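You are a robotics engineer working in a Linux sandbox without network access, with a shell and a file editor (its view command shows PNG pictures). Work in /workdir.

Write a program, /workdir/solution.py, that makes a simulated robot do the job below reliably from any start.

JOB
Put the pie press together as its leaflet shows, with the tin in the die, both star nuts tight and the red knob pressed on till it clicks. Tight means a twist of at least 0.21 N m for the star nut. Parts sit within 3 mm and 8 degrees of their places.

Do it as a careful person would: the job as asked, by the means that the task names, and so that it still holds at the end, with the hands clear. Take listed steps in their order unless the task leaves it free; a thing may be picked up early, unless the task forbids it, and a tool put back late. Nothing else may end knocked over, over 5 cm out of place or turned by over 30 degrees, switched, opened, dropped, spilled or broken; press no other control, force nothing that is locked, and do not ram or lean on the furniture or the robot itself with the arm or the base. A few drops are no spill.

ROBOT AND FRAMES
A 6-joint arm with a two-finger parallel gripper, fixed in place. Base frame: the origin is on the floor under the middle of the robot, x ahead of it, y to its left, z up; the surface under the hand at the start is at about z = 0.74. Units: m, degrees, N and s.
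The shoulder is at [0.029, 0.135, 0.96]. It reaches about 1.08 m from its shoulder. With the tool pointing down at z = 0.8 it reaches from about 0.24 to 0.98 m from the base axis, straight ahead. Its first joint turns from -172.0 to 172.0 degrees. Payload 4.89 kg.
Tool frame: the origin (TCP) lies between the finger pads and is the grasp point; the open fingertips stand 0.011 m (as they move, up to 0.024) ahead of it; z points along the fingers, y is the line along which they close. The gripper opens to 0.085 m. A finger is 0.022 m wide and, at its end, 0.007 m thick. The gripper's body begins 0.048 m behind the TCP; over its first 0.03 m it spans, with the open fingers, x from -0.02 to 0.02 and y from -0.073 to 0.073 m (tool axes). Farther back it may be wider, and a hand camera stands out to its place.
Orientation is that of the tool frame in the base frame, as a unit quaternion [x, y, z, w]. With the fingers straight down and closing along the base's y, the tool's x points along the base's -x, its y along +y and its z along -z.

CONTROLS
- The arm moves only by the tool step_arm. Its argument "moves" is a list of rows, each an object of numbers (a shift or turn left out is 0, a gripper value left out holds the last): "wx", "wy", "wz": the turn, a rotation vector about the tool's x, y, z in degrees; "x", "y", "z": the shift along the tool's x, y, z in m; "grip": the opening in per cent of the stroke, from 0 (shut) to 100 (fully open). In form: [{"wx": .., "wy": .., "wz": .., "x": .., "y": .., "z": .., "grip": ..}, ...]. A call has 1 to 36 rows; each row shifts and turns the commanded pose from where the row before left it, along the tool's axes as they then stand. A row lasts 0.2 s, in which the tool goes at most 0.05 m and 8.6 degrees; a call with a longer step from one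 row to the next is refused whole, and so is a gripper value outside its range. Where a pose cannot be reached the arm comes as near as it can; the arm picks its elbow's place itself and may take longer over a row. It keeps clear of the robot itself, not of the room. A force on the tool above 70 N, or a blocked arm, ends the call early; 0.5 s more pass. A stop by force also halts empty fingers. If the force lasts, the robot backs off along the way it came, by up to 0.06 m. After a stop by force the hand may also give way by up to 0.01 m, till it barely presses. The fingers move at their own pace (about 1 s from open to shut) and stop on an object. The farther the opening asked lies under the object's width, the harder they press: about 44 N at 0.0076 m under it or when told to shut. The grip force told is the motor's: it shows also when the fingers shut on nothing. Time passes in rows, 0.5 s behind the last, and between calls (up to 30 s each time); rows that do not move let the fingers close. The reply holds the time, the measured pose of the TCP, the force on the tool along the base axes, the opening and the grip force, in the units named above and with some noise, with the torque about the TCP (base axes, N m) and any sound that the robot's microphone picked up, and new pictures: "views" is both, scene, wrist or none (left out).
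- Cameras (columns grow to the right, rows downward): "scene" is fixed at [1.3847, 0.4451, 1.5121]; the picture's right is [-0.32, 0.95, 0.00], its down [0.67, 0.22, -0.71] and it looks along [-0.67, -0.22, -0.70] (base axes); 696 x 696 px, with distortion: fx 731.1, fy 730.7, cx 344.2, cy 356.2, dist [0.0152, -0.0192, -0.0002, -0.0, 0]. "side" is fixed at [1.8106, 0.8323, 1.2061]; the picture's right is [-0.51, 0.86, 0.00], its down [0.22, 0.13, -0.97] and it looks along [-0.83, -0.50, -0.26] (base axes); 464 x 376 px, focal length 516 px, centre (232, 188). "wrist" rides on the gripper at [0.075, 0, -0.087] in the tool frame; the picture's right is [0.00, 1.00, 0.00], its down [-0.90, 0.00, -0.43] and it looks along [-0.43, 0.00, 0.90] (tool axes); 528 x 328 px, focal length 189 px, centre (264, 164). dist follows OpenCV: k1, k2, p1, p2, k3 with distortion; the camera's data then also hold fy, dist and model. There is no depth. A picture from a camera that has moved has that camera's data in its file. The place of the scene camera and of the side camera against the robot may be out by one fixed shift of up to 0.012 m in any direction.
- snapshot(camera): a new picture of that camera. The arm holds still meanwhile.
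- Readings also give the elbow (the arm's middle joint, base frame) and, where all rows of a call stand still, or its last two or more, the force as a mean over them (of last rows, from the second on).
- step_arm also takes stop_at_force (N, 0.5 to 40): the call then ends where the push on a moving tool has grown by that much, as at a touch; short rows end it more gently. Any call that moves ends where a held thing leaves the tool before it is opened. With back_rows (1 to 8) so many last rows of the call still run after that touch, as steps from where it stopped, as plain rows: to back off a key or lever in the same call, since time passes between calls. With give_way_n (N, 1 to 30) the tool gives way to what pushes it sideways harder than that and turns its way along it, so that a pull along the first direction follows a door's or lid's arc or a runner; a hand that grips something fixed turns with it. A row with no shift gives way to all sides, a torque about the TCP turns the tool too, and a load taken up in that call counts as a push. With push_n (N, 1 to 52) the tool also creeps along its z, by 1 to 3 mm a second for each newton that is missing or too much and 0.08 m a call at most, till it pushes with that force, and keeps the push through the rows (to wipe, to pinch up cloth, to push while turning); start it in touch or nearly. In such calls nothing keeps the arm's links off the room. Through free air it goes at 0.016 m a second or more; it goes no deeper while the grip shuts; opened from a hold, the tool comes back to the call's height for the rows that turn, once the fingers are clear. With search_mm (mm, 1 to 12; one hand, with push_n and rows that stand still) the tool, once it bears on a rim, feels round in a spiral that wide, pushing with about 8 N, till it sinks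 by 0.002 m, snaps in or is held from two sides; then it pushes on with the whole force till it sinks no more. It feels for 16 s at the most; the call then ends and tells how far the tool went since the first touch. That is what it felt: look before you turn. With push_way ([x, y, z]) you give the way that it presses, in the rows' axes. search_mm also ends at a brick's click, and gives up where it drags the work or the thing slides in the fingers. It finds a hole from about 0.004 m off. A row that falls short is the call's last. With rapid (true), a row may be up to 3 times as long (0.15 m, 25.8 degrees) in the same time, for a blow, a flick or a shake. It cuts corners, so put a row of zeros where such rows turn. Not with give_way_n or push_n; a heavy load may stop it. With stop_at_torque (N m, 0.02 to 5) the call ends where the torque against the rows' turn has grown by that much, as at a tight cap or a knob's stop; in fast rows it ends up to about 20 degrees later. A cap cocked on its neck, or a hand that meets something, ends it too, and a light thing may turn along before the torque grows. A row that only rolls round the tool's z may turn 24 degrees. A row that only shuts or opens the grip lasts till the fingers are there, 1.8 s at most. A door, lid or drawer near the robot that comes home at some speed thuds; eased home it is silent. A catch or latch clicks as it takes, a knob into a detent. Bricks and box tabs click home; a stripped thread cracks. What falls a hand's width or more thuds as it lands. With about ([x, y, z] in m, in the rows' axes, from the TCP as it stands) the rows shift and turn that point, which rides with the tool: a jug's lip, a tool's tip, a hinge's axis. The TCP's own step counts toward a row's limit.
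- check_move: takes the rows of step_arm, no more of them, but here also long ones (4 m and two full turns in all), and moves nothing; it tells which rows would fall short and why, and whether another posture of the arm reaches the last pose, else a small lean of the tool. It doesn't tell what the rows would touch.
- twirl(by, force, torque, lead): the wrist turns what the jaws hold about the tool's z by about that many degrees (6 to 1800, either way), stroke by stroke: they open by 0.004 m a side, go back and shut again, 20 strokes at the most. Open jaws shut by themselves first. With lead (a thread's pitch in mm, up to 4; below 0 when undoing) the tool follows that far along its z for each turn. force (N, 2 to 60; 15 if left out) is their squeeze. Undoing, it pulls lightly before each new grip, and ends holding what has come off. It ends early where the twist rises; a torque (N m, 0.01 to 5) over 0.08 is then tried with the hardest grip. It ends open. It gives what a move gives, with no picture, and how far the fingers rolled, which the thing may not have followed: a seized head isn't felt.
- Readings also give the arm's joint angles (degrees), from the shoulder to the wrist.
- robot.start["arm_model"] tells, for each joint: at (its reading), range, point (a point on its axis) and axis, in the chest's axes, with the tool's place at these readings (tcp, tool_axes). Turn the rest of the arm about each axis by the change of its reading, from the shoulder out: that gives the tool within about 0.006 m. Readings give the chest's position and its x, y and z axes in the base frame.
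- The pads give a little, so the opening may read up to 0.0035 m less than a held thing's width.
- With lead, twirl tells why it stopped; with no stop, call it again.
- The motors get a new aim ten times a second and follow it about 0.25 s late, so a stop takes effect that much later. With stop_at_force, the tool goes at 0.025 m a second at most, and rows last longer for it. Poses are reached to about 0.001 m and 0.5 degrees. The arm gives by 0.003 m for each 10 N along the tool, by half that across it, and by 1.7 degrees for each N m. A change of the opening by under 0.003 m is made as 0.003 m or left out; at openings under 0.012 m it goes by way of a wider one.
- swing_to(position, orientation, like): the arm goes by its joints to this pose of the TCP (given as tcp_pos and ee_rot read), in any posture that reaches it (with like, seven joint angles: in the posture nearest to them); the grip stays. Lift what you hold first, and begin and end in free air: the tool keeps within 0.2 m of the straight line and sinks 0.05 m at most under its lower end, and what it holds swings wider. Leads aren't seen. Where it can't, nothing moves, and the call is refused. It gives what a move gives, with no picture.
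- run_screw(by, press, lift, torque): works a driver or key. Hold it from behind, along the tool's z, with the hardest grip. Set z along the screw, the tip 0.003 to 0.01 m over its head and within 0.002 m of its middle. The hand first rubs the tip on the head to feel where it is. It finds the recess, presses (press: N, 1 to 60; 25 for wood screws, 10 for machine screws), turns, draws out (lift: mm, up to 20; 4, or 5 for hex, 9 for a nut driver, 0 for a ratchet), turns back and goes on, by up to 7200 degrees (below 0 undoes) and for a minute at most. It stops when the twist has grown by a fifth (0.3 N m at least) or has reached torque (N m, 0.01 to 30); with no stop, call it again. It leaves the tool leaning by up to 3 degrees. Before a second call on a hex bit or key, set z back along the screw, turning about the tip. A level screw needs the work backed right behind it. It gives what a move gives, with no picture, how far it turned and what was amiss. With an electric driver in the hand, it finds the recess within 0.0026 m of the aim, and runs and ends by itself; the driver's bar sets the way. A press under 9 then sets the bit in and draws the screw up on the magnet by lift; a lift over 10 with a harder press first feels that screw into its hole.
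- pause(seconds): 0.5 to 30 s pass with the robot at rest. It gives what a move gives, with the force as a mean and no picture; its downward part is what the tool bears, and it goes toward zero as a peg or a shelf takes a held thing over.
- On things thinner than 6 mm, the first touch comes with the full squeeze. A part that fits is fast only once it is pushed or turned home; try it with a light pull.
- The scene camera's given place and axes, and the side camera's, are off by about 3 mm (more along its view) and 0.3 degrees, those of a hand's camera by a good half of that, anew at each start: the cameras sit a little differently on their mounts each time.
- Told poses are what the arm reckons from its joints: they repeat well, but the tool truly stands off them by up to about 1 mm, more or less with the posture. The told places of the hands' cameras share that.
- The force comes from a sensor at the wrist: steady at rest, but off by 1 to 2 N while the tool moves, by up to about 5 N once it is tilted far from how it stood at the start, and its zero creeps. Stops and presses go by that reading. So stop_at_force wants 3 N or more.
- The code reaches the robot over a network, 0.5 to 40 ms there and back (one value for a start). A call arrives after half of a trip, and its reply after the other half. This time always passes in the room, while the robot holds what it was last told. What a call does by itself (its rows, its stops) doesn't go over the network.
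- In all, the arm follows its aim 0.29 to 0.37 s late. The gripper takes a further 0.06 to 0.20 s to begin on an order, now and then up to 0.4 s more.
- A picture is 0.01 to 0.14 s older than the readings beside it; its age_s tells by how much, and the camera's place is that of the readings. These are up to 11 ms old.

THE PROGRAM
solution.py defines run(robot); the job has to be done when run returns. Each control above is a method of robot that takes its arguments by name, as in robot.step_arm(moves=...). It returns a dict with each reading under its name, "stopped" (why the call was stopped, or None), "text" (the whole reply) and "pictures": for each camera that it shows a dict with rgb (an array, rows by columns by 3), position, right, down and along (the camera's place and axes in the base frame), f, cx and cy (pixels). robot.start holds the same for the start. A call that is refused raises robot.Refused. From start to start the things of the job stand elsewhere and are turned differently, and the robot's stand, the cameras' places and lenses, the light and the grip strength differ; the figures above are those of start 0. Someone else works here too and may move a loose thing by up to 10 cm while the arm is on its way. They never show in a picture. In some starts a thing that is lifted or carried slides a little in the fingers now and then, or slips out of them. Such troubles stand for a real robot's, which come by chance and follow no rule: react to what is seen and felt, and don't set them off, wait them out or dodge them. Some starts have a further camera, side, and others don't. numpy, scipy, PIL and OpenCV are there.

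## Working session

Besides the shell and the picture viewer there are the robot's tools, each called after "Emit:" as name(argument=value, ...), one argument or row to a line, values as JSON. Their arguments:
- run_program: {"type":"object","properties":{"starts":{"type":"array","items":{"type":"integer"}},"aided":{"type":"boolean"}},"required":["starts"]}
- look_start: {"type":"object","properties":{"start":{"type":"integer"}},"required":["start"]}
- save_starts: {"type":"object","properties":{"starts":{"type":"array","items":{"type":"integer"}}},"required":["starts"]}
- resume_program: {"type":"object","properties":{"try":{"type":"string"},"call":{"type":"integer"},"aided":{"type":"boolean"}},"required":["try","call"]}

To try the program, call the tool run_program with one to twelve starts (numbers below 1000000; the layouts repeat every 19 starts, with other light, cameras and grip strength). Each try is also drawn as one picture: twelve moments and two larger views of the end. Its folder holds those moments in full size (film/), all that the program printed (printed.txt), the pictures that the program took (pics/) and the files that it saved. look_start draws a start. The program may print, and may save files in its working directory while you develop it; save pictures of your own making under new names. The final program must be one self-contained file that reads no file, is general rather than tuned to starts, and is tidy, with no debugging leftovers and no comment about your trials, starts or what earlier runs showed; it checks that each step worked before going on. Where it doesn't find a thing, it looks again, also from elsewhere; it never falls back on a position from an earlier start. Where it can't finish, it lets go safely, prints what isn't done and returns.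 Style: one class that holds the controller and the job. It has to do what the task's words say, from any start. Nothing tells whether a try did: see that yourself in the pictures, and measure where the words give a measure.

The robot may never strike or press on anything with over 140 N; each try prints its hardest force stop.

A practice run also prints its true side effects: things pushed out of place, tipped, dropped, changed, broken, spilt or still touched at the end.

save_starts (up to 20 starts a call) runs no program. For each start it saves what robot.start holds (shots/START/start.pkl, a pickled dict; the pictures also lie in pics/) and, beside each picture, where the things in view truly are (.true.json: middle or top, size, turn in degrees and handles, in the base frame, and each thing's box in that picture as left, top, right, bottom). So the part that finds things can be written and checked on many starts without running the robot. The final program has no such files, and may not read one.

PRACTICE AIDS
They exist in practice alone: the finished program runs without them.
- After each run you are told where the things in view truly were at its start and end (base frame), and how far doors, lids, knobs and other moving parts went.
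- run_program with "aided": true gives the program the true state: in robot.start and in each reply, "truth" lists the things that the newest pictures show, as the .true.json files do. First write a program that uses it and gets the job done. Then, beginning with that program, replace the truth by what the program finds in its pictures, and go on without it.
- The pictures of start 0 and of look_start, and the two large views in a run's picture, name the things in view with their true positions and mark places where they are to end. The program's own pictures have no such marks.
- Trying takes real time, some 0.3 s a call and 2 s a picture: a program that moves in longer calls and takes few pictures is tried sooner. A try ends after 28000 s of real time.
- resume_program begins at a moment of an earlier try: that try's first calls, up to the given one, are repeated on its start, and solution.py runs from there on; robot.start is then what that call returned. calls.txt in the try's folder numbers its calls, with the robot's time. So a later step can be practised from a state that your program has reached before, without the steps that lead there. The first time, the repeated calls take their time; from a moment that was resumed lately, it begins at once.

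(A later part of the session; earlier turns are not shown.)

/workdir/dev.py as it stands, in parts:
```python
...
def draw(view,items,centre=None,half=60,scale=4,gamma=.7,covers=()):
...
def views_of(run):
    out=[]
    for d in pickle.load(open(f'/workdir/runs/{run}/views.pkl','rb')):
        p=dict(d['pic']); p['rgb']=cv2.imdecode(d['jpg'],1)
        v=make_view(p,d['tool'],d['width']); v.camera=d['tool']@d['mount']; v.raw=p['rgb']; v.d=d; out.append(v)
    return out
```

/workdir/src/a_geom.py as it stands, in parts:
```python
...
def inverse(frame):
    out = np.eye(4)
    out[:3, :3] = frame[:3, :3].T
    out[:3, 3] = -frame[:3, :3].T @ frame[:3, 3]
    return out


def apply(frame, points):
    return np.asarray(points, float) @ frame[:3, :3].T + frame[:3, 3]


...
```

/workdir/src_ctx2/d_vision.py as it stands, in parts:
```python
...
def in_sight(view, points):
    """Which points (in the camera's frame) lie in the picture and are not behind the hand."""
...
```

```bash
cd /workdir && cat > t25.py <<'EOF'
from dev import *
V=views_of('018_start7')
c=np.array([.67,-.826,.77])
idx=[i for i,v in enumerate(V) if v.d['call']>39 and in_sight(v,apply(inverse(v.camera),c))]
print(idx,[t for t in V[idx[0]].d['truth'] if 'die' in t['name']])
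ims=[draw(V[i],[],c,50,3) for i in idx[:10]]
ims+=[ims[0]*0]*(10-len(ims))
cv2.imwrite('v/a.png',np.vstack([np.hstack(ims[:5]),np.hstack(ims[5:])]))
EOF
python3 t25.py; grep -n "examine\|identify" runs/018_start7/log.txt | tail -12
```

```text
[18, 19, 20, 22, 23, 24, 25, 32, 33, 34] [{'name': 'bottom die', 'centre': [0.67, -0.826, 0.77], 'size': [0.06, 0.06, 0.036], 'yaw': -163.0, 'tilt': 90, 'foot_top_z': [0.734, 0.806]}]
63:  examine die [0.6601, -0.7883, 0.7582] 0.04
74:  identify die -> (0.7964 <659.8 -788.4 740.2 y-0.0 t0.0>)
76:  identify die -> (0.4984 <659.9 -795.3 782.3 h0.0 l14.9>)
117:  examine die [0.4777, -0.6171, 0.7402] 0.12
127:  identify die -> (0.4517 <482.1 -626.1 729.6 y1.3 t19.3>)
128:  identify die -> (0.3921 <479.8 -618.4 774.4 h0.5 l13.1>)
153:  examine die [0.256, -0.7907, 0.7699] 0.04
175:  examine die [0.6511, -0.6622, 0.7699] 0.04
185:  examine die [0.5483, -0.631, 0.7402] 0.06
196:  examine die [0.4777, -0.6171, 0.7402] 0.06
207:  identify die -> (0.3823 <481.4 -616.7 770.3 h-0.1 l5.6>)
208:  examine die [0.4071, -0.6032, 0.7402] 0.06
```

View /workdir/v/a.png

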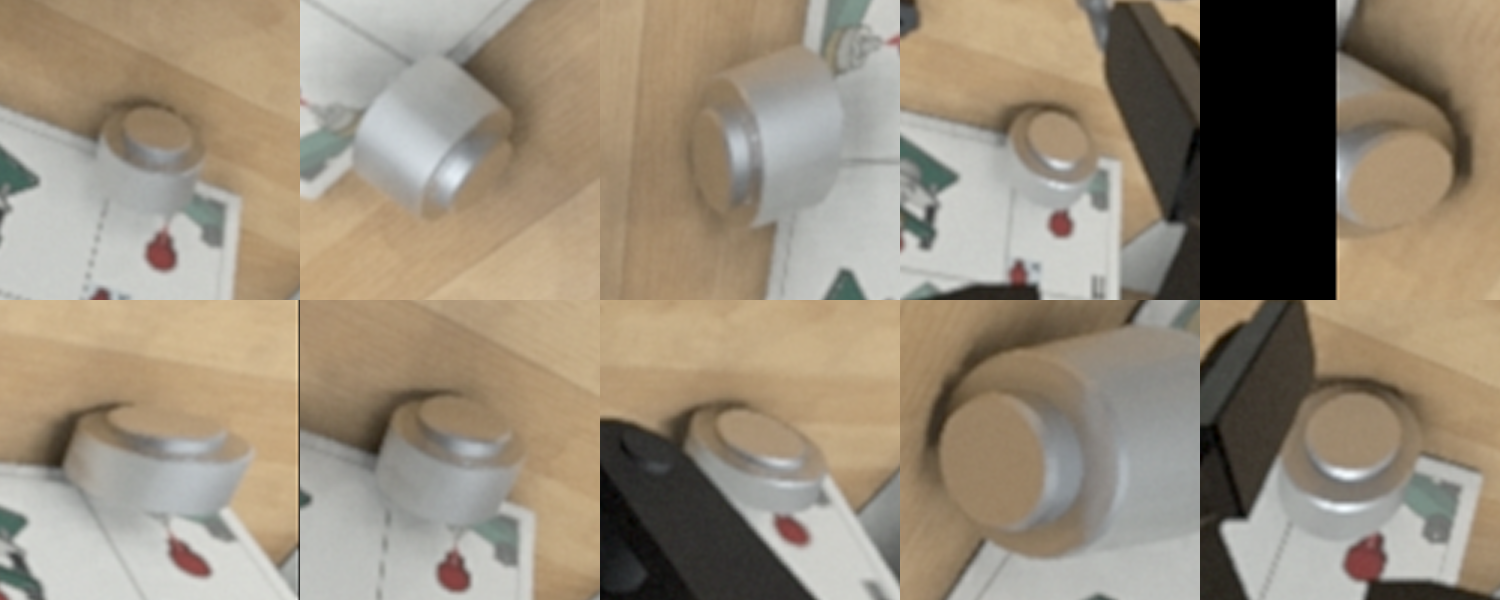

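```bash
cd /workdir && awk '/fit_part crosshead/{f=1} /fit_part bush/{f=0} f' runs/018_start5/log.txt | grep -v -E "V[0-9]+ #[0-9]+ <[^>]*> $|travel|candidates" | cut -c1-200 | sed -E 's/ F\([^)]*\) M\([^)]*\)//' | sed -n 12,62p; echo; grep -A14 "left the tool" runs/018_start8/log.txt | grep -v -E "travel|candidates" | sed -E 's/ F\([^)]*\) M\([^)]*\)//' | cut -c1-170
```

```text
  refine crosshead -> (<597.2 275.1 740.0 y165.2 t0.0> 0.6783 183)
  #168 t374 st7 <597.1 274.9 819.9 h-15.1 l0.1> w25.7 g0 stopped in row 7: the held thing left the tool; the commanded pose is now the measured one
 = False
 search crosshead
   #169 t376 st5 <596.4 274.8 940.4 h-15.1 l0.1> w25.7 g0 
   #170 t377 st5 <597.3 275.5 939.9 h14.4 l0.2> w84.8 g0 
  examine crosshead [0.5966, 0.2733, 0.7478] 0.04
   #172 t384 st19 <597.0 273.3 935.5 h-105.9 l10.0> w84.8 g0 
   #174 t389 st18 <596.9 273.1 935.8 h14.1 l9.9> w84.8 g0 
   #176 t394 st18 <596.8 273.3 936.0 h134.3 l10.0> w84.8 g0 
  identify crosshead -> (0.7883 <596.1 272.7 740.0 y165.6 t0.0>)
  identify crosshead -> (0.4744 <588.8 257.7 756.0 y165.5 t90.0>)
 = crosshead
 plan_grasp crosshead <0.0 0.0 106.2 y0.0 t0.0>
 = <0.0 0.0 25.5 h180.0 l0.0>
 pick crosshead <0.0 0.0 25.5 h180.0 l0.0> 0.032
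   #178 t403 st26 <597.3 273.1 825.4 h-14.3 l0.1> w43.5 g0 
  refine crosshead -> (<596.5 272.6 740.0 y165.5 t0.0> 0.7279 263)
  #180 t404 st1 <597.2 273.0 818.0 h-14.7 l0.1> w43.5 g0 
  #181 t408 st14,force=5 <596.7 272.8 766.2 h-14.7 l0.1> w43.5 g0 
  refine crosshead -> (<596.3 272.7 740.0 y165.5 t0.0> 0.677 191)
  #183 t411 st1 <596.7 272.7 766.4 h-14.6 l0.0> w32.1 g30 
  refine crosshead -> (<596.5 272.8 740.0 y165.5 t0.0> 0.6737 185)
  #185 t414 st7 <596.8 273.1 826.1 h-14.7 l0.0> w32.1 g31 
 = True
 insert <0.0 0.0 106.2 y0.0 t0.0>
   #186 t417 st12 <700.4 155.9 937.9 h-2.2 l0.0> w32.1 g30 
  V63 #187 <700.2 156.1 937.6 h-2.2 l0.1> <699.9 156.1 911.3 y177.8 t0.1>[('crosshead', [0.7, 0.156, 0.917], 0.909, -2.0, 0)]
  fit  -> ([0.00064] 0.6791 184)
  fit  -> ([0.00323] 0.6643 186)
  fit  -> ([-0.00058, -0.0001, 0.04124] 0.8208 191)
  #188 t419 st1 <700.3 156.1 934.9 h-2.2 l0.1> w32.1 g31 
  #189 t421 st6,force=5 <700.6 156.2 912.8 h-2.2 l0.0> w32.1 g31 
  #190 t423 st9,force=5 <700.7 156.5 901.1 h-2.2 l0.1> w32.1 g31 
  #191 t425 st7,way_n=2 <700.8 156.6 890.6 h-2.2 l0.1> w32.1 g31 
  #192 t427 st8,way_n=2 <700.8 156.4 880.0 h-2.2 l0.6> w32.1 g31 
  #193 t429 st7,force=5 <700.9 156.3 875.0 h-2.2 l0.4> w32.1 g31 stopped in row 7: FORCE, as far along as the tool got
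  #194 t431 st1 <700.9 156.3 875.0 h-2.2 l0.4> w44.3 g0 
  #195 t433 st6 <699.6 156.3 924.2 h-2.2 l0.8> w44.3 g0 
 = <0.8 0.2 106.2 y180.0 t0.0>
 sits crosshead
  fit  -> ([-0.0019, 0.00017, -1e-05, 0.0007] 0.6268 217)
 = True

   #172 t358 st16 <728.9 146.0 959.2 h-1.4 l0.2> w25.6 g0 heard: thud | stopped in row 13: the held thing left the tool; the commanded pose is now the measured one
  V52 #173 <728.8 146.1 959.3 h-1.5 l0.1> 
 = <72.0 0.0 129.3 y105.0 t0.0>
 check_press 
   #174 t360 st2 <728.4 146.0 990.0 h-1.4 l0.1> w25.6 g0 
   #175 t364 st17 <713.0 184.0 989.6 h-115.7 l10.2> w85.1 g0 
  V53 #176 <713.1 183.9 989.7 h-115.8 l10.2> 
   #177 t370 st18 <713.0 184.0 990.5 h4.1 l9.9> w85.1 g0 
  V54 #178 <713.0 184.0 990.5 h4.0 l9.8> 
   #179 t375 st18 <713.1 184.2 990.5 h124.7 l10.0> w85.1 g0 
  V55 #180 <713.1 184.2 990.5 h124.5 l9.9> 
  fit  -> ([8e-05, 0.00024, -0.00086] 0.7299 751)
```

```bash
cd /workdir && ls && wc -l src/* && cat build.sh
```

```text
__pycache__
build.sh
data.py
dev.py
dimfit.py
exp.sh
lib0.py
pics
runs
shots
solution.py
src
src_ctx2
start0
sumlog.sh
t1.py
t10.py
t11.py
t12.py
t13.py
t14.py
t15.py
t16.py
t17.py
t18.py
t19.py
t2.py
t20.py
t21.py
t22.py
t23.py
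t24.py
t25.py
t26.py
t27.py
t28.py
t3.py
t4.py
t5.py
t6.py
t7.py
t8.py
t9.py
tools.py
tracer.py
v
x1.py
x2.py
x3.py
x4.py
   77 src/a_geom.py
  146 src/b_shapes.py
   29 src/c_hand.py
  118 src/d_vision.py
  222 src/e_find.py
  190 src/f_room.py
  643 src/g_job.py
 1425 total
#!/bin/bash
cd /workdir; cat src/[a-z]_*.py > solution.py
[ "$1" = final ] || cat tracer.py >> solution.py
python3 -m py_compile solution.py
```

```bash
cd /workdir && cat src/a_geom* src/b_shapes*
```

```text
"""Puts the pie press together, following its leaflet.

The parts are known by their shapes. They are found in the pictures by colour and outline, measured
closely with the wrist camera (which first calibrates itself on the press), fitted by feel, and
checked by depth, force, sound and sight.

Lengths are in metres and angles in degrees; the tables of shapes are in millimetres.
Poses are 4 x 4 matrices. A part's own frame has its origin in the middle of its underside.
"""
from types import SimpleNamespace as Record

import cv2
import numpy as np
from scipy import ndimage, spatial
from scipy.spatial.transform import Rotation

MM = 0.001
UP = np.array([0.0, 0.0, 1.0])
TABLE = 0.74


# ---------------------------------------------------------------------------- poses

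def pose(position=(0, 0, 0), turn=(0, 0, 0)):
    """A pose from a position and a rotation vector."""
    out = np.eye(4)
    out[:3, :3] = Rotation.from_rotvec(np.array(turn, float), degrees=True).as_matrix()
    out[:3, 3] = position
    return out


def standing(x, y, z, yaw=0.0):
    return pose((x, y, z), (0, 0, yaw))


def inverse(frame):
    out = np.eye(4)
    out[:3, :3] = frame[:3, :3].T
    out[:3, 3] = -frame[:3, :3].T @ frame[:3, 3]
    return out


def apply(frame, points):
    return np.asarray(points, float) @ frame[:3, :3].T + frame[:3, 3]


def shifted(frame, shift):
    out = frame.copy()
    out[:3, 3] += shift
    return out


def turn_of(frame):
    return Rotation.from_matrix(frame[:3, :3]).as_rotvec(degrees=True)


def yaw_of(frame):
    return np.degrees(np.arctan2(frame[1, 0], frame[0, 0]))


def tilt_of(frame):
    return np.degrees(np.arccos(np.clip(frame[2, 2], -1, 1)))


def wrap(angle, period=360.0):
    return (angle + period / 2) % period - period / 2


def unit(vectors):
    return vectors / (np.linalg.norm(vectors, axis=-1, keepdims=True) + 1e-12)


def apart(a, b):
    """The level distance between two poses."""
    return np.linalg.norm(a[:2, 3] - b[:2, 3])


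# ---------------------------------------------------------------------------- shapes

CELL = 0.25  # mm, the grain of the look-up images that tell a solid's inside


def raster(outline, holes=()):
    """A test for points (in mm) that lie well inside an outline and outside its round holes."""
    low = np.min(outline, axis=0) - 1
    size = ((np.max(outline, axis=0) + 1 - low) / CELL).astype(int) + 1
    image = np.zeros(size[::-1], np.uint8)
    cv2.fillPoly(image, [np.round((outline - low) / CELL).astype(np.int32)], 1)
    for x, y, radius in holes:
        cv2.circle(image, [int(round(c)) for c in ((x, y) - low) / CELL], int(radius / CELL), 0, -1)
    image = cv2.erode(image, np.ones((5, 5), np.uint8)).astype(bool)

    def inside(a, b):
        column = np.clip((a - low[0]) / CELL + 0.5, 0, size[0] - 1).astype(int)
        row = np.clip((b - low[1]) / CELL + 0.5, 0, size[1] - 1).astype(int)
        return image[row, column]
    return inside


def circle(radius, spacing=1.5):
    """Outward directions round a circle."""
    angles = np.linspace(0, 2 * np.pi, int(np.clip(2 * np.pi * radius / spacing, 20, 72)), endpoint=False)
    return np.stack([np.cos(angles), np.sin(angles), 0 * angles], axis=1)


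def edge(points, normal_a, normal_b, crease):
    """Points on the line between two faces. A crease always shows, another edge only as an outline."""
    normal_a, normal_b = np.broadcast_to(normal_a, points.shape), np.broadcast_to(normal_b, points.shape)
    return np.column_stack([points * MM, unit(np.cross(normal_a, normal_b)), normal_a, normal_b,
                            np.full(len(points), float(crease))])


def lathe(profile, creases, x=0.0):
    """A solid of revolution. The (radius, height) profile runs up the outside and down the bore."""
    profile = np.array(profile, float)
    centre = np.array([x, 0.0, 0.0])
    sides = np.roll(profile, -1, axis=0) - profile
    normals = unit(np.stack([sides[:, 1], -sides[:, 0]], axis=1))
    edges = []
    for i, (radius, height) in enumerate(profile):
        if radius > 0:
            out = circle(radius)
            before, after = (out * n[0] + UP * n[1] for n in (normals[i - 1], normals[i]))
            edges.append(edge(centre + out * radius + UP * height, before, after, i in creases))
    section = raster(np.where(profile[:, :1] == 0, profile - (2, 0), profile))
    return Record(edges=edges, walls=[(x, a, a + s) for a, s in zip(profile, sides) if s[1] > 2.5],
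                  inside=lambda p: section(np.hypot(p[..., 0] - x, p[..., 1]), p[..., 2]))


def prism(outline, bottom, top, holes=(), spacing=3.0, crease=True):
    """An upright prism on an anticlockwise outline, with round holes (x, y, radius) through it."""
    ring = np.vstack([outline, outline[:1]])
    along = np.append(0, np.cumsum(np.linalg.norm(np.diff(ring, axis=0), axis=1)))

    def at(s):
        return np.stack([np.interp(s % along[-1], along, ring[:, k]) for k in (0, 1)] + [0 * s], axis=1)
    steps = np.arange(spacing / 2, along[-1], spacing)
    out = np.cross(unit(at(steps + 0.2) - at(steps - 0.2)), UP)
    edges = [edge(at(steps) + UP * top, out, UP, crease), edge(at(steps) + UP * bottom, out, -UP, False)]
    for x, y, radius in holes:
        out = circle(radius)
        edges += [edge((x, y, height) + out * radius, -out, face, True)
                  for height, face in ((top - 0.5, UP), (bottom + 0.5, -UP))]
    section = raster(outline, holes)
    return Record(edges=edges, walls=[], inside=lambda p: (
        section(p[..., 0], p[..., 1]) & (p[..., 2] > bottom + 0.4) & (p[..., 2] < top - 0.4)))


def rounded(corners, radius):
    """The outline of a convex polygon with rounded corners, from the middles of its corner arcs."""
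    rim = np.array(corners, float)[:, None] + radius * circle(50)[:, :2]
    return cv2.convexHull(rim.reshape(-1, 2).astype(np.float32))[:, 0].astype(float)


def mirrored(*corners):
    return [(sx * x, sy * y) for x, y in corners for sx in (1, -1) for sy in (1, -1)]


def star(mean, depth):
    angles = np.linspace(0, 2 * np.pi, 120, endpoint=False)
    return (mean + depth * np.cos(6 * angles))[:, None] * np.stack([np.cos(angles), np.sin(angles)], axis=1)


def shape(*solids, **facts):
    edges = np.vstack([e for solid in solids for e in solid.edges])
    return Record(solids=solids, edges=edges, height=edges[:, 2].max(), **facts)


POST = 72.0
POST_PROFILE = [(0, 19.5), (5.8, 19.5), (5.8, 117.3), (3.65, 124.4), (3.65, 139.3), (3, 140), (0, 140)]
SHAPES = {
    'base': shape(prism(rounded(mirrored((94.3, 49.4)), 1), 4, 16.2, crease=False),
                  lathe([(21.7, 19.5), (25.9, 19.5), (25.9, 25), (21.7, 24.4)], (2, 3)),
                  lathe(POST_PROFILE, (5,), POST), lathe(POST_PROFILE, (5,), -POST)),
    'die': shape(lathe([(0, 0), (19.7, 0), (19.7, 6), (29.7, 6), (29.7, 36), (26.1, 36), (19.7, 14.3), (0, 14.3)],
                       (4, 5, 6))),
    'tin': shape(lathe([(0, 0), (18.4, 0), (24.8, 20.4), (24.5, 20.4), (18.6, 1.4), (0, 1.4)], (2, 4))),
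    'plate': shape(prism(rounded(mirrored((80.9, 8.3), (20, 21.9)), 7), 0, 7.9,
                         [(0, 0, 22.85), (POST, 0, 6.75), (-POST, 0, 6.75)])),
    'punch': shape(lathe([(0, 0), (17, 0), (21.6, 20), (21.6, 36), (5.9, 36), (5.9, 110.4), (3.7, 111), (3.7, 123.2),
                          (3, 124), (0, 124)], (3, 8))),
    'sleeve': shape(lathe([(6.5, 0), (11.5, 0), (11.5, 42.7), (6.5, 42.3)], (2, 3))),
    'crosshead': shape(prism(rounded(mirrored((79.9, 8)), 8), 0, 15.6,
                             [(0, 0, 9.6), (POST, 0, 6.4), (-POST, 0, 6.4)])),
    'bush': shape(lathe([(6.5, 0), (9, 0), (9, 12), (14.65, 12), (14.65, 21.9), (6.8, 21.7)], (4, 5))),
    'nut': shape(prism(star(14.2, 1.25), 5, 15.8, [(0, 0, 4.25)], 1.5),
                 lathe([(4, 0), (10, 0), (10, 6), (4, 6)], ())),
    'collar': shape(lathe([(6.3, 0), (12.8, 0), (12.8, 11.8), (6.3, 11.6)], (2, 3))),
    'knob': shape(lathe([(4, 0), (11.5, 0), (11.5, 13), (19.5, 18), (19.5, 27.9), (14.8, 33), (6.5, 35), (0, 35),
                         (0, 12), (4, 12)], ())),
}


def visible_edges(model, eye):
    """Points and directions of the edges that show from the point eye, in the shape's own frame."""
    rows = model.edges
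    sight = eye - rows[:, :3]
    front_a, front_b = (sight * rows[:, 6:9]).sum(1) > 0, (sight * rows[:, 9:12]).sum(1) > 0
    found = [rows[np.where(rows[:, 12] > 0, front_a | front_b, front_a != front_b), :6]]
    for x, (r0, z0), (r1, z1) in (wall for solid in model.solids for wall in solid.walls):
        ex, ey, ez = eye / MM - (x, 0, 0)
        graze = (r0 + (r1 - r0) / (z1 - z0) * (ez - z0)) / max(np.hypot(ex, ey), 1e-6)
        if abs(graze) < 1:
            count = int((z1 - z0) / 2.5) + 1
            for angle in np.arctan2(ey, ex) + np.array([1, -1]) * np.arccos(graze):
                out = np.array([np.cos(angle), np.sin(angle), 0])
                start, run = out * r0 + (x, 0, z0), out * (r1 - r0) + UP * (z1 - z0)
                line = start + (np.arange(count)[:, None] + 0.5) / count * run
                found.append(np.column_stack([line * MM, np.tile(unit(run), (count, 1))]))
    found = np.vstack(found)
    found = found[~shadowed(model, found[:, :3], eye)]
    return found[:, :3], found[:, 3:]


RAY_STEPS = np.concatenate([np.arange(1.0, 12), np.arange(12.0, 60, 2), np.arange(60.0, 240, 4)])


def shadowed(model, points, eye):
    """Which points the shape hides from the eye, all in the shape's own frame."""
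    rays = points[:, None] / MM + unit(eye - points)[:, None] * RAY_STEPS[:, None]
    return np.any([solid.inside(rays).any(axis=1) for solid in model.solids], axis=0)
```

```bash
cd /workdir && cat src/c_hand* src/d_vision* src/e_find*
```

```text
# ---------------------------------------------------------------------------- hand and arm

STROKE = 0.085
CAMERA_MOUNT = pose((0.075, 0, -0.087)) @ pose(turn=(0, -25.5, 0)) @ pose(turn=(0, 0, 90))


def per_cent(opening):
    return float(np.clip(opening / STROKE * 100, 0, 100))


def fingertip(width):
    """How far the fingertips stand ahead of the TCP at this opening."""
    return np.sqrt(0.0571 ** 2 - (width / 2 - 0.006) ** 2) - 0.0333


def hand_boxes(width):
    """The hand as boxes (low corner, high corner) in the tool frame: the pads come first."""
    half, tip = width / 2 / MM, fingertip(width) / MM
    finger = [[(-11, half, tip - 38), (11, half + 7, tip)],
              [(-8, half + 7, tip - 38), (8, half + 14, tip - 4)],
              [(-20, half, tip - 56), (20, half + 15, tip - 37)],
              [(-14, half, tip - 70), (14, half + 34, tip - 38)],
              [(-20, 0, -100), (20, max(half + 32, 68), tip - 66)],
              [(-20, 0, -100), (20, half + 5, tip - 56 if half > 20 else -48)]]
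    boxes = [box for (x0, y0, z0), (x1, y1, z1) in finger
             for box in ([(x0, y0, z0), (x1, y1, z1)], [(x0, -y1, z0), (x1, -y0, z1)])]
    return np.array(boxes + [[(-20, -25, -100), (20, 25, -47)]]) * MM


# ---------------------------------------------------------------------------- pictures

def make_view(picture, tool=None, width=STROKE):
    """A picture with its gradients. A wrist picture keeps the tool's pose, a fixed one its own."""
    frame = np.eye(4)
    frame[:3, :3] = Rotation.from_matrix(
        np.column_stack([picture['right'], picture['down'], picture['along']])).as_matrix()
    frame[:3, 3] = picture['position']
    rgb = cv2.GaussianBlur(picture['rgb'].astype(np.float32), (0, 0), 0.6)
    slopes = [cv2.Scharr(rgb, -1, *axis, scale=1 / 32) for axis in ((1, 0), (0, 1))]
    return Record(rgb=rgb, slopes=slopes, level=cv2.GaussianBlur(rgb.mean(axis=2), (0, 0), 2.0) + 25,
                  camera=frame, tool=tool, width=width, dist=picture.get('dist'),
                  focal=np.array([picture['f'], picture.get('fy', picture['f'])]),
                  centre=np.array([picture['cx'], picture['cy']]) - 0.5)


def project(view, points):
    """The pixels of points given in the camera's frame."""
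    flat = points[..., :2] / np.maximum(points[..., 2:], 1e-3)
    if view.dist is not None:
        k1, k2, p1, p2, k3 = view.dist
        r2 = np.minimum((flat ** 2).sum(axis=-1, keepdims=True), 1.5)
        skew = 2 * flat * (flat @ (p2, p1))[..., None] + r2 * (p2, p1)
        flat = flat * (1 + k1 * r2 + k2 * r2 ** 2 + k3 * r2 ** 3) + skew
    return flat * view.focal + view.centre


def sample(image, pixels, how=cv2.INTER_LINEAR):
    """An image's values at a two-dimensional array of pixels."""
    return cv2.remap(image, np.clip(pixels, -9999, 9999).astype(np.float32), None, how,
                     borderMode=cv2.BORDER_REPLICATE)


def in_sight(view, points):
    """Which points (in the camera's frame) lie in the picture and are not behind the hand."""
    pixels = project(view, points)
    seen = (points[..., 2] > 0.02) & np.all((pixels > 3) & (pixels < np.array(view.rgb.shape[1::-1]) - 4), axis=-1)
    if view.tool is not None:
        mount = inverse(view.tool) @ view.camera
        rays = points @ mount[:3, :3].T + 1e-9
        for low, high in hand_boxes(view.width):
            a, b = (low - MM - mount[:3, 3]) / rays, (high + MM - mount[:3, 3]) / rays
            enter, leave = np.minimum(a, b).max(axis=-1), np.maximum(a, b).min(axis=-1)
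            seen &= (enter > leave) | (enter > 1) | (leave < 0)
    return seen


def outline_in(view, model, placed, covers=()):
    """The edges of a shape that a view shows: their points, pixels and normals in the picture.

    placed is the shape's pose in the camera's frame; covers are (shape, pose) pairs that may hide it.
    """
    points, directions = visible_edges(model, inverse(placed)[:3, 3])
    keep = in_sight(view, apply(placed, points))
    for other, where in covers:
        to_other = inverse(where) @ view.camera
        keep[keep] = ~shadowed(other, apply(to_other @ placed, points[keep]), to_other[:3, 3])
    points, directions = points[keep], directions[keep]
    pixels = project(view, apply(placed, points))
    along = unit(project(view, apply(placed, points + directions * 1e-4)) - pixels)
    return points, pixels, along[:, ::-1] * (1, -1)


def edge_strength(view, pixels, normals):
    """How clearly the picture has an edge with these normals at these pixels, and its contrast."""
    du, dv = (sample(slope, pixels, cv2.INTER_CUBIC) for slope in view.slopes)
    nu, nv = normals[:, None, :1], normals[:, None, 1:]
    across = np.linalg.norm(du * nu + dv * nv, axis=-1)
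    lengthwise = np.linalg.norm(dv * nu - du * nv, axis=-1)
    clear = np.maximum(across - 1.5 * lengthwise, 0) / sample(view.level, pixels)
    return clear / (clear + 0.05), across


def find_edges(view, pixels, normals, reach):
    """For each edge point, how far along its normal the picture's edge lies, and how clear that is."""
    steps = np.arange(-reach - 0.25, reach + 0.3, 0.25)
    clear, contrast = edge_strength(view, pixels[:, None] + steps[:, None] * normals[:, None], normals)
    peak = (contrast[:, 1:-1] >= contrast[:, :-2]) & (contrast[:, 1:-1] > contrast[:, 2:])
    merit = peak * clear[:, 1:-1] * np.exp(-0.5 * (steps[1:-1] / reach) ** 2)
    rows, best = np.arange(len(pixels)), merit.argmax(axis=1) + 1
    before, top, after = (contrast[rows, best + k] for k in (-1, 0, 1))
    between = np.clip(0.5 * (before - after) / np.minimum(before - 2 * top + after, -1e-6), -1, 1)
    return steps[best] + 0.25 * between, clear[rows, best] * peak[rows, best - 1]


def fit(model, views, place, spread, reaches=(4, 2.5, 1.5, 1.5), covers=()):
    """Fits a shape's edges to pictures.

    place(x, view) gives the shape's pose in the camera's frame for the unknowns x, which are expected
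    within spread of zero. Returns x, the share of the edges that the pictures confirm, and their number.
    """
    spread = np.array(spread, float)
    x, share, count = np.zeros(len(spread)), 0.0, 0
    for reach in reaches:
        matches = []
        for view in views:
            points, pixels, normals = outline_in(view, model, place(x, view), covers)
            if len(points) > 5:
                offsets, weights = find_edges(view, pixels, normals, reach)
                matches.append((view, points, normals, (pixels * normals).sum(axis=1) + offsets, weights))
        if not matches:
            return x, 0.0, 0

        def misses(y):
            return np.concatenate([(project(view, apply(place(y, view), points)) * normals).sum(axis=1) - goal
                                   for view, points, normals, goal, _ in matches])
        clear = np.concatenate([match[-1] for match in matches])
        miss = misses(x)
        slopes = np.column_stack([misses(x + step) - miss for step in np.diag(spread * 0.01)]) * 100
        for scale in np.array([0.6, 0.4, 0.3, 0.3]) * reach:
            weights = clear / (1 + (miss / scale) ** 2) ** 2
            step = np.linalg.solve(slopes.T @ (slopes * weights[:, None]) + np.eye(len(x)),
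                                   -slopes.T @ (weights * miss) - x / spread)
            x, miss = x + step * spread, miss + slopes @ step
        share, count = np.mean(np.minimum(clear / 0.5, 1) * np.exp(-0.5 * (miss / 0.7) ** 2)), len(miss)
    return x, share, count


# ---------------------------------------------------------------------------- finding things

# Each part's colour, the height of the face that shows it (mm), and the turn after which it looks the same.
LOOKS = {'base': ('green', 18, 180), 'plate': ('light', 8, 180), 'crosshead': ('green', 16, 180),
         'die': ('grey', 36, 0), 'punch': ('light', 36, 0), 'tin': ('grey', 20, 0), 'knob': ('red', 24, 0),
         'bush': ('brass', 20, 0), 'collar': ('light', 12, 0), 'sleeve': ('dark', 40, 0), 'nut': ('dark', 14, 60)}
# The tilts at which a part can come to rest. Some are the same either way up.
LIES = {'plate': (0,), 'crosshead': (0, 90), 'die': (0, 90, 180), 'punch': (0, 90, 101), 'tin': (0, 75, 180),
        'knob': (0, 64, 90, 180), 'bush': (0, 63, 90, 180), 'collar': (0, 90), 'sleeve': (0, 90), 'nut': (0, 90, 180)}


def is_long(kind):
    return LOOKS[kind][2] == 180


def lying(kind, turn):
    """The pose of a part that is turned so and lies on the level plane, with its middle over the origin."""
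    frame = pose(turn=turn)
    corners = apply(frame, SHAPES[kind].edges[:, :3])
    return shifted(frame, -apply(frame, UP * SHAPES[kind].height / 2) * (1, 1, 0) - UP * corners[:, 2].min())


def middle(kind, frame):
    return apply(frame, UP * SHAPES[kind].height / 2)


def moved(kind, frame, shift, turn):
    """A part's pose after a shift and a turn about its middle."""
    centre = middle(kind, frame)
    return pose(centre + shift, turn) @ shifted(frame, -centre)


def settled(kind, frame, level):
    """The pose, made exact where the part is nearly at a tilt in which it rests, or nearly on the level."""
    miss = min((tilt_of(frame) - tilt for tilt in LIES[kind]), key=abs)
    if abs(miss) < (2 if is_long(kind) else 6):
        frame = moved(kind, frame, 0, unit(np.cross(frame[:3, 2], UP)) * miss)
    gap = apply(frame, SHAPES[kind].edges[:, :3])[:, 2].min() - level
    return shifted(frame, -UP * gap) if gap < 0.003 else frame


def ramp(values, zero, one):
    return np.clip((values - zero) / (one - zero), 0, 1)


def colours(view):
    """For each colour, how well each pixel has it, judged against the wood of the table."""
    if not hasattr(view, 'colours'):
        red, green, blue = np.moveaxis(np.log(view.rgb + 6), -1, 0)
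        tones = np.stack([red - green, blue - green, green])
        wood = (tones[0] > 0.1) & (tones[0] < 0.45) & (tones[1] < -0.18) & (tones[1] > -0.62) & (tones[2] > 4)
        typical = np.median(tones[:, wood], axis=1) if wood.sum() > 500 else np.array([0.24, -0.35, 4.95])
        warm, cool, bright = (tones - typical[:, None, None]).astype(np.float32)
        maps = dict(green=ramp(warm, -0.29, -0.37), red=ramp(warm, 0.2, 0.35), brass=ramp(cool, -0.17, -0.32))
        plain = (1 - maps['green']) * (1 - maps['red']) * (1 - maps['brass'])
        maps['grey'] = plain * ramp(cool, 0.1, 0.22)
        maps['light'] = maps['grey'] * ramp(bright, -0.8, -0.5)
        maps['dark'] = plain * ramp(bright + np.minimum(0.22 - cool, 0.2) * 2, -0.15, -0.55)
        maps['wood'] = (plain - maps['grey']) * ramp(bright, -1.1, -0.7)
        rows, columns = np.mgrid[:view.rgb.shape[0], :view.rgb.shape[1]]
        rays = np.dstack([(np.dstack([columns, rows]) - view.centre) / view.focal, np.ones(rows.shape)])[::2, ::2]
        maps['open'] = cv2.erode(cv2.resize(in_sight(view, rays).astype(np.float32), rows.shape[::-1]), None)
        view.colours = maps
    return view.colours


def colour_at(views, colour, points):
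    """How well a two-dimensional array of points has a colour, over the views, and how well they are seen."""
    total, weight = 0.0, 1e-9
    for view in views:
        local = apply(inverse(view.camera), points)
        pixels = project(view, local)
        sharpness = np.minimum(view.focal[0] * MM / np.maximum(np.linalg.norm(local, axis=-1), 0.02), 0.8) ** 2
        seen = sample(colours(view)['open'], pixels) * (local[..., 2] > 0.02) * sharpness
        total, weight = total + seen * sample(colours(view)[colour], pixels), weight + seen
    return (total / weight).astype(np.float32), weight


def level_grid(centre, radius, step, height):
    ticks = np.arange(-round(radius / step), round(radius / step) + 1) * step
    x, y = np.meshgrid(ticks + centre[0], ticks + centre[1])
    return np.dstack([x, y, np.full(x.shape, height)])


def footprint(model, frame, step):
    """A kernel that weighs what a shape covers from above against a band round it."""
    corners = apply(frame, model.edges[:, :3])[:, :2] / step
    half = int(np.abs(corners).max() + 0.012 / step) + 2
    inner = np.zeros((2 * half + 1,) * 2, np.uint8)
    cv2.fillConvexPoly(inner, np.round((cv2.convexHull(corners.astype(np.float32)) + half) * 16).astype(np.int32),
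                       1, shift=4)
    away = ndimage.distance_transform_edt(1 - inner) * step
    band = (away > 0.003) & (away < 0.012)
    return (inner / inner.sum() - band / band.sum()).astype(np.float32)


def peaks(scores, count, spacing, least):
    """The rows and columns of the best local maxima."""
    rows, columns = np.nonzero((scores == ndimage.maximum_filter(scores, int(spacing) | 1)) & (scores > least))
    found = []
    for k in np.argsort(-scores[rows, columns]):
        if len(found) < count and all(np.hypot(rows[k] - r, columns[k] - c) > spacing / 2 for r, c in found):
            found.append((rows[k], columns[k]))
    return found


def scan(model, views, place, spans, covers=()):
    """The unknowns, on a grid within spans of zero, at which a shape's edges meet the clearest edges."""
    axes = [np.linspace(-span, span, count) for span, count in spans]
    trials = np.stack(np.meshgrid(*axes), axis=-1).reshape(-1, len(spans))
    total, count = np.zeros(len(trials)), 1
    for view in views:
        points, pixels, normals = outline_in(view, model, place(0 * trials[0], view), covers)
        if len(points) > 5:
            some = slice(None, None, len(points) // 150 + 1)
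            moved = [project(view, apply(place(step, view), points[some])) - pixels[some]
                     for step in np.diag([span / 10 for span, _ in spans])]
            tried = pixels[some, None] + np.einsum('tk,kpc->ptc', trials / [span / 10 for span, _ in spans], moved)
            total += edge_strength(view, tried, normals[some])[0].sum(axis=0)
            count += len(tried)
    return trials[total.argmax()], total.max() / count


def refine(kind, views, guesses, span=0.005, covers=()):
    """The pose of a part that rests near one of the guesses, the share of its edges confirmed, and their number."""
    model, period = SHAPES[kind], LOOKS[kind][2]
    turn = 7.0 if is_long(kind) or 5 < tilt_of(guesses[0]) < 175 else 5.0 if period else 0.01
    spans = [(span, 11), (span, 11), (turn, 5 if turn > 5 else 2)]

    def placer(start):
        return lambda x, view: inverse(view.camera) @ moved(kind, start, (x[0], x[1], 0), (0, 0, x[2]))

    def best_of(starts):
        trials = [(*scan(model, views, placer(start), spans, covers), start) for start in starts]
        x, _, start = max(trials, key=lambda trial: trial[1])
        return moved(kind, start, (x[0], x[1], 0), (0, 0, x[2]))
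    start = best_of(guesses)
    if period == 60:
        start = best_of([start @ pose(turn=(0, 0, angle)) for angle in range(0, 60, 10)])
    x, share, count = fit(model, views, placer(start), (0.003, 0.003, turn), (2.5, 1.5, 1.5), covers)
    return moved(kind, start, (x[0], x[1], 0), (0, 0, x[2])), share, count


def fit_freely(kind, views, guess, covers=()):
    """Like refine, for a part that may lie at any height and slant."""
    x = fit(SHAPES[kind], views, lambda y, view: inverse(view.camera) @ moved(kind, guess, y[:3], y[3:]),
            [0.006] * 3 + [10] * 3, (8, 6, 4, 3, 2, 1.5, 1.5), covers)[0]
    return moved(kind, guess, x[:3], x[3:])


def identify(kind, views, guess, covers):
    """The pose of a part near a guess, and the share of its edges that at least two of the views confirm."""
    def confirmed(frame):
        fits = [fit(SHAPES[kind], [view], lambda x, _: inverse(view.camera) @ shifted(frame, x), [0.0003] * 3,
                    (1.5, 1.5), covers) for view in views]
        return sorted(share * min(count / 25, 1) for _, share, count in fits)[-2]
    resting, free = refine(kind, views, [guess], 0.002, covers)[0], fit_freely(kind, views, guess, covers)
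    return max((confirmed(resting), resting), (confirmed(free) - 0.04, free), key=lambda item: item[0])


def candidates(kind, views, centre, radius, level, tilt=0, count=5, step=0.0025, covers=()):
    """Where a part may lie at this tilt on a level within radius of centre: (merit, pose), the best first."""
    colour, height, _ = LOOKS[kind]
    lie = lying(kind, (tilt, 0, 0) if is_long(kind) else (0, tilt, 0)) if tilt else pose()
    outline = apply(lie, SHAPES[kind].edges[:, :3])
    height = 0.7 * outline[:, 2].max() if tilt else height * MM
    grid = level_grid(centre, radius + np.abs(outline[:, :2]).max() + 0.015, step, level + height)
    image = colour_at(views, 'grey' if tilt and colour == 'light' else colour, grid)[0]
    yaws = np.arange(0, 180, 6) if is_long(kind) else np.arange(0, 360, 15) if tilt % 180 else np.zeros(1)
    scores = np.array([cv2.filter2D(image, -1, footprint(SHAPES[kind], pose(turn=(0, 0, yaw)) @ lie, step))
                       for yaw in yaws])
    best = scores.max(axis=0) * (np.linalg.norm(grid[..., :2] - centre[:2], axis=-1) < radius)
    found = []
    for row, column in peaks(best, count, 0.03 / step, 0.2):
        likely = yaws[scores[:, row, column] >= best[row, column] * (1 if is_long(kind) else 0.75)]
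        guesses = [standing(*grid[row, column, :2], level, yaw) @ lie for yaw in likely]
        near = sorted((view for view in views if in_sight(view, apply(inverse(view.camera), grid[row, column]))),
                      key=lambda view: np.linalg.norm(view.camera[:3, 3] - grid[row, column]) / view.focal[0])[:3]
        frame, share, edges = refine(kind, near, guesses, 0.006, covers)
        if edges > 20:
            foot = apply(frame, SHAPES[kind].edges[outline[:, 2] < 0.007, :3])
            around = foot + 0.012 * unit((foot - middle(kind, frame)) * (1, 1, 0))
            on_wood = ramp(colour_at(near, 'wood', around[None])[0].mean(), 0.1, 0.35)
            found.append((share * min(best[row, column] / 0.45, 1) * (0.6 + 0.4 * on_wood), frame))
    return sorted(found, key=lambda item: -item[0])


def on_leaflet(across, up):
    """Points of the leaflet's slanted face, in a frame under the red disc of its last panel."""
    across, up = (np.ravel(values) for values in np.meshgrid(across, up))
    return np.column_stack([across - 120, (up - 50) * 0.454, up * 0.891]) * MM


LEAFLET_COLOURS = [('red', on_leaflet((113, 120, 127), (42, 50, 58))),
                   ('green', on_leaflet((60, 70, 170, 180), (21, 27, 74, 80))),
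                   ('grey', on_leaflet((-205, 50, 191, 203), (20, 35, 50, 65, 80, 120, 160))),
                   ('grey', on_leaflet(np.arange(-110, 201, 15), (9,))),
                   ('wood', on_leaflet(np.arange(-200, 201, 20), (0,)) - (0, 0.004, 0))]


def find_leaflet(views, centre):
    """The leaflet's pose, or None."""
    def best_of(frames):
        scores = np.mean([colour_at(views, colour, np.array([apply(frame, points) for frame in frames]))[0].mean(1)
                          for colour, points in LEAFLET_COLOURS], axis=0)
        return scores.max(), frames[scores.argmax()]
    grid = level_grid(centre, 0.6, 0.004, TABLE + 0.0445)
    discs = peaks(ndimage.uniform_filter(colour_at(views, 'red', grid)[0], 5), 8, 8, 0.3)
    if not discs:
        return None
    score, frame = best_of([standing(*grid[disc][:2], TABLE, yaw) for disc in discs for yaw in range(0, 360, 3)])
    for size in (0.003, 0.001):
        steps = np.arange(-2, 3) * size
        score, frame = best_of([frame @ standing(x, y, 0, turn * 400) for x in steps for y in steps for turn in steps])
    return frame if score > 0.6 else None


def find_base(views, centre, radius):
    found = candidates('base', views, centre, radius, TABLE, step=0.005)
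    return found[0][1] if found and found[0][0] > 0.4 else None
```

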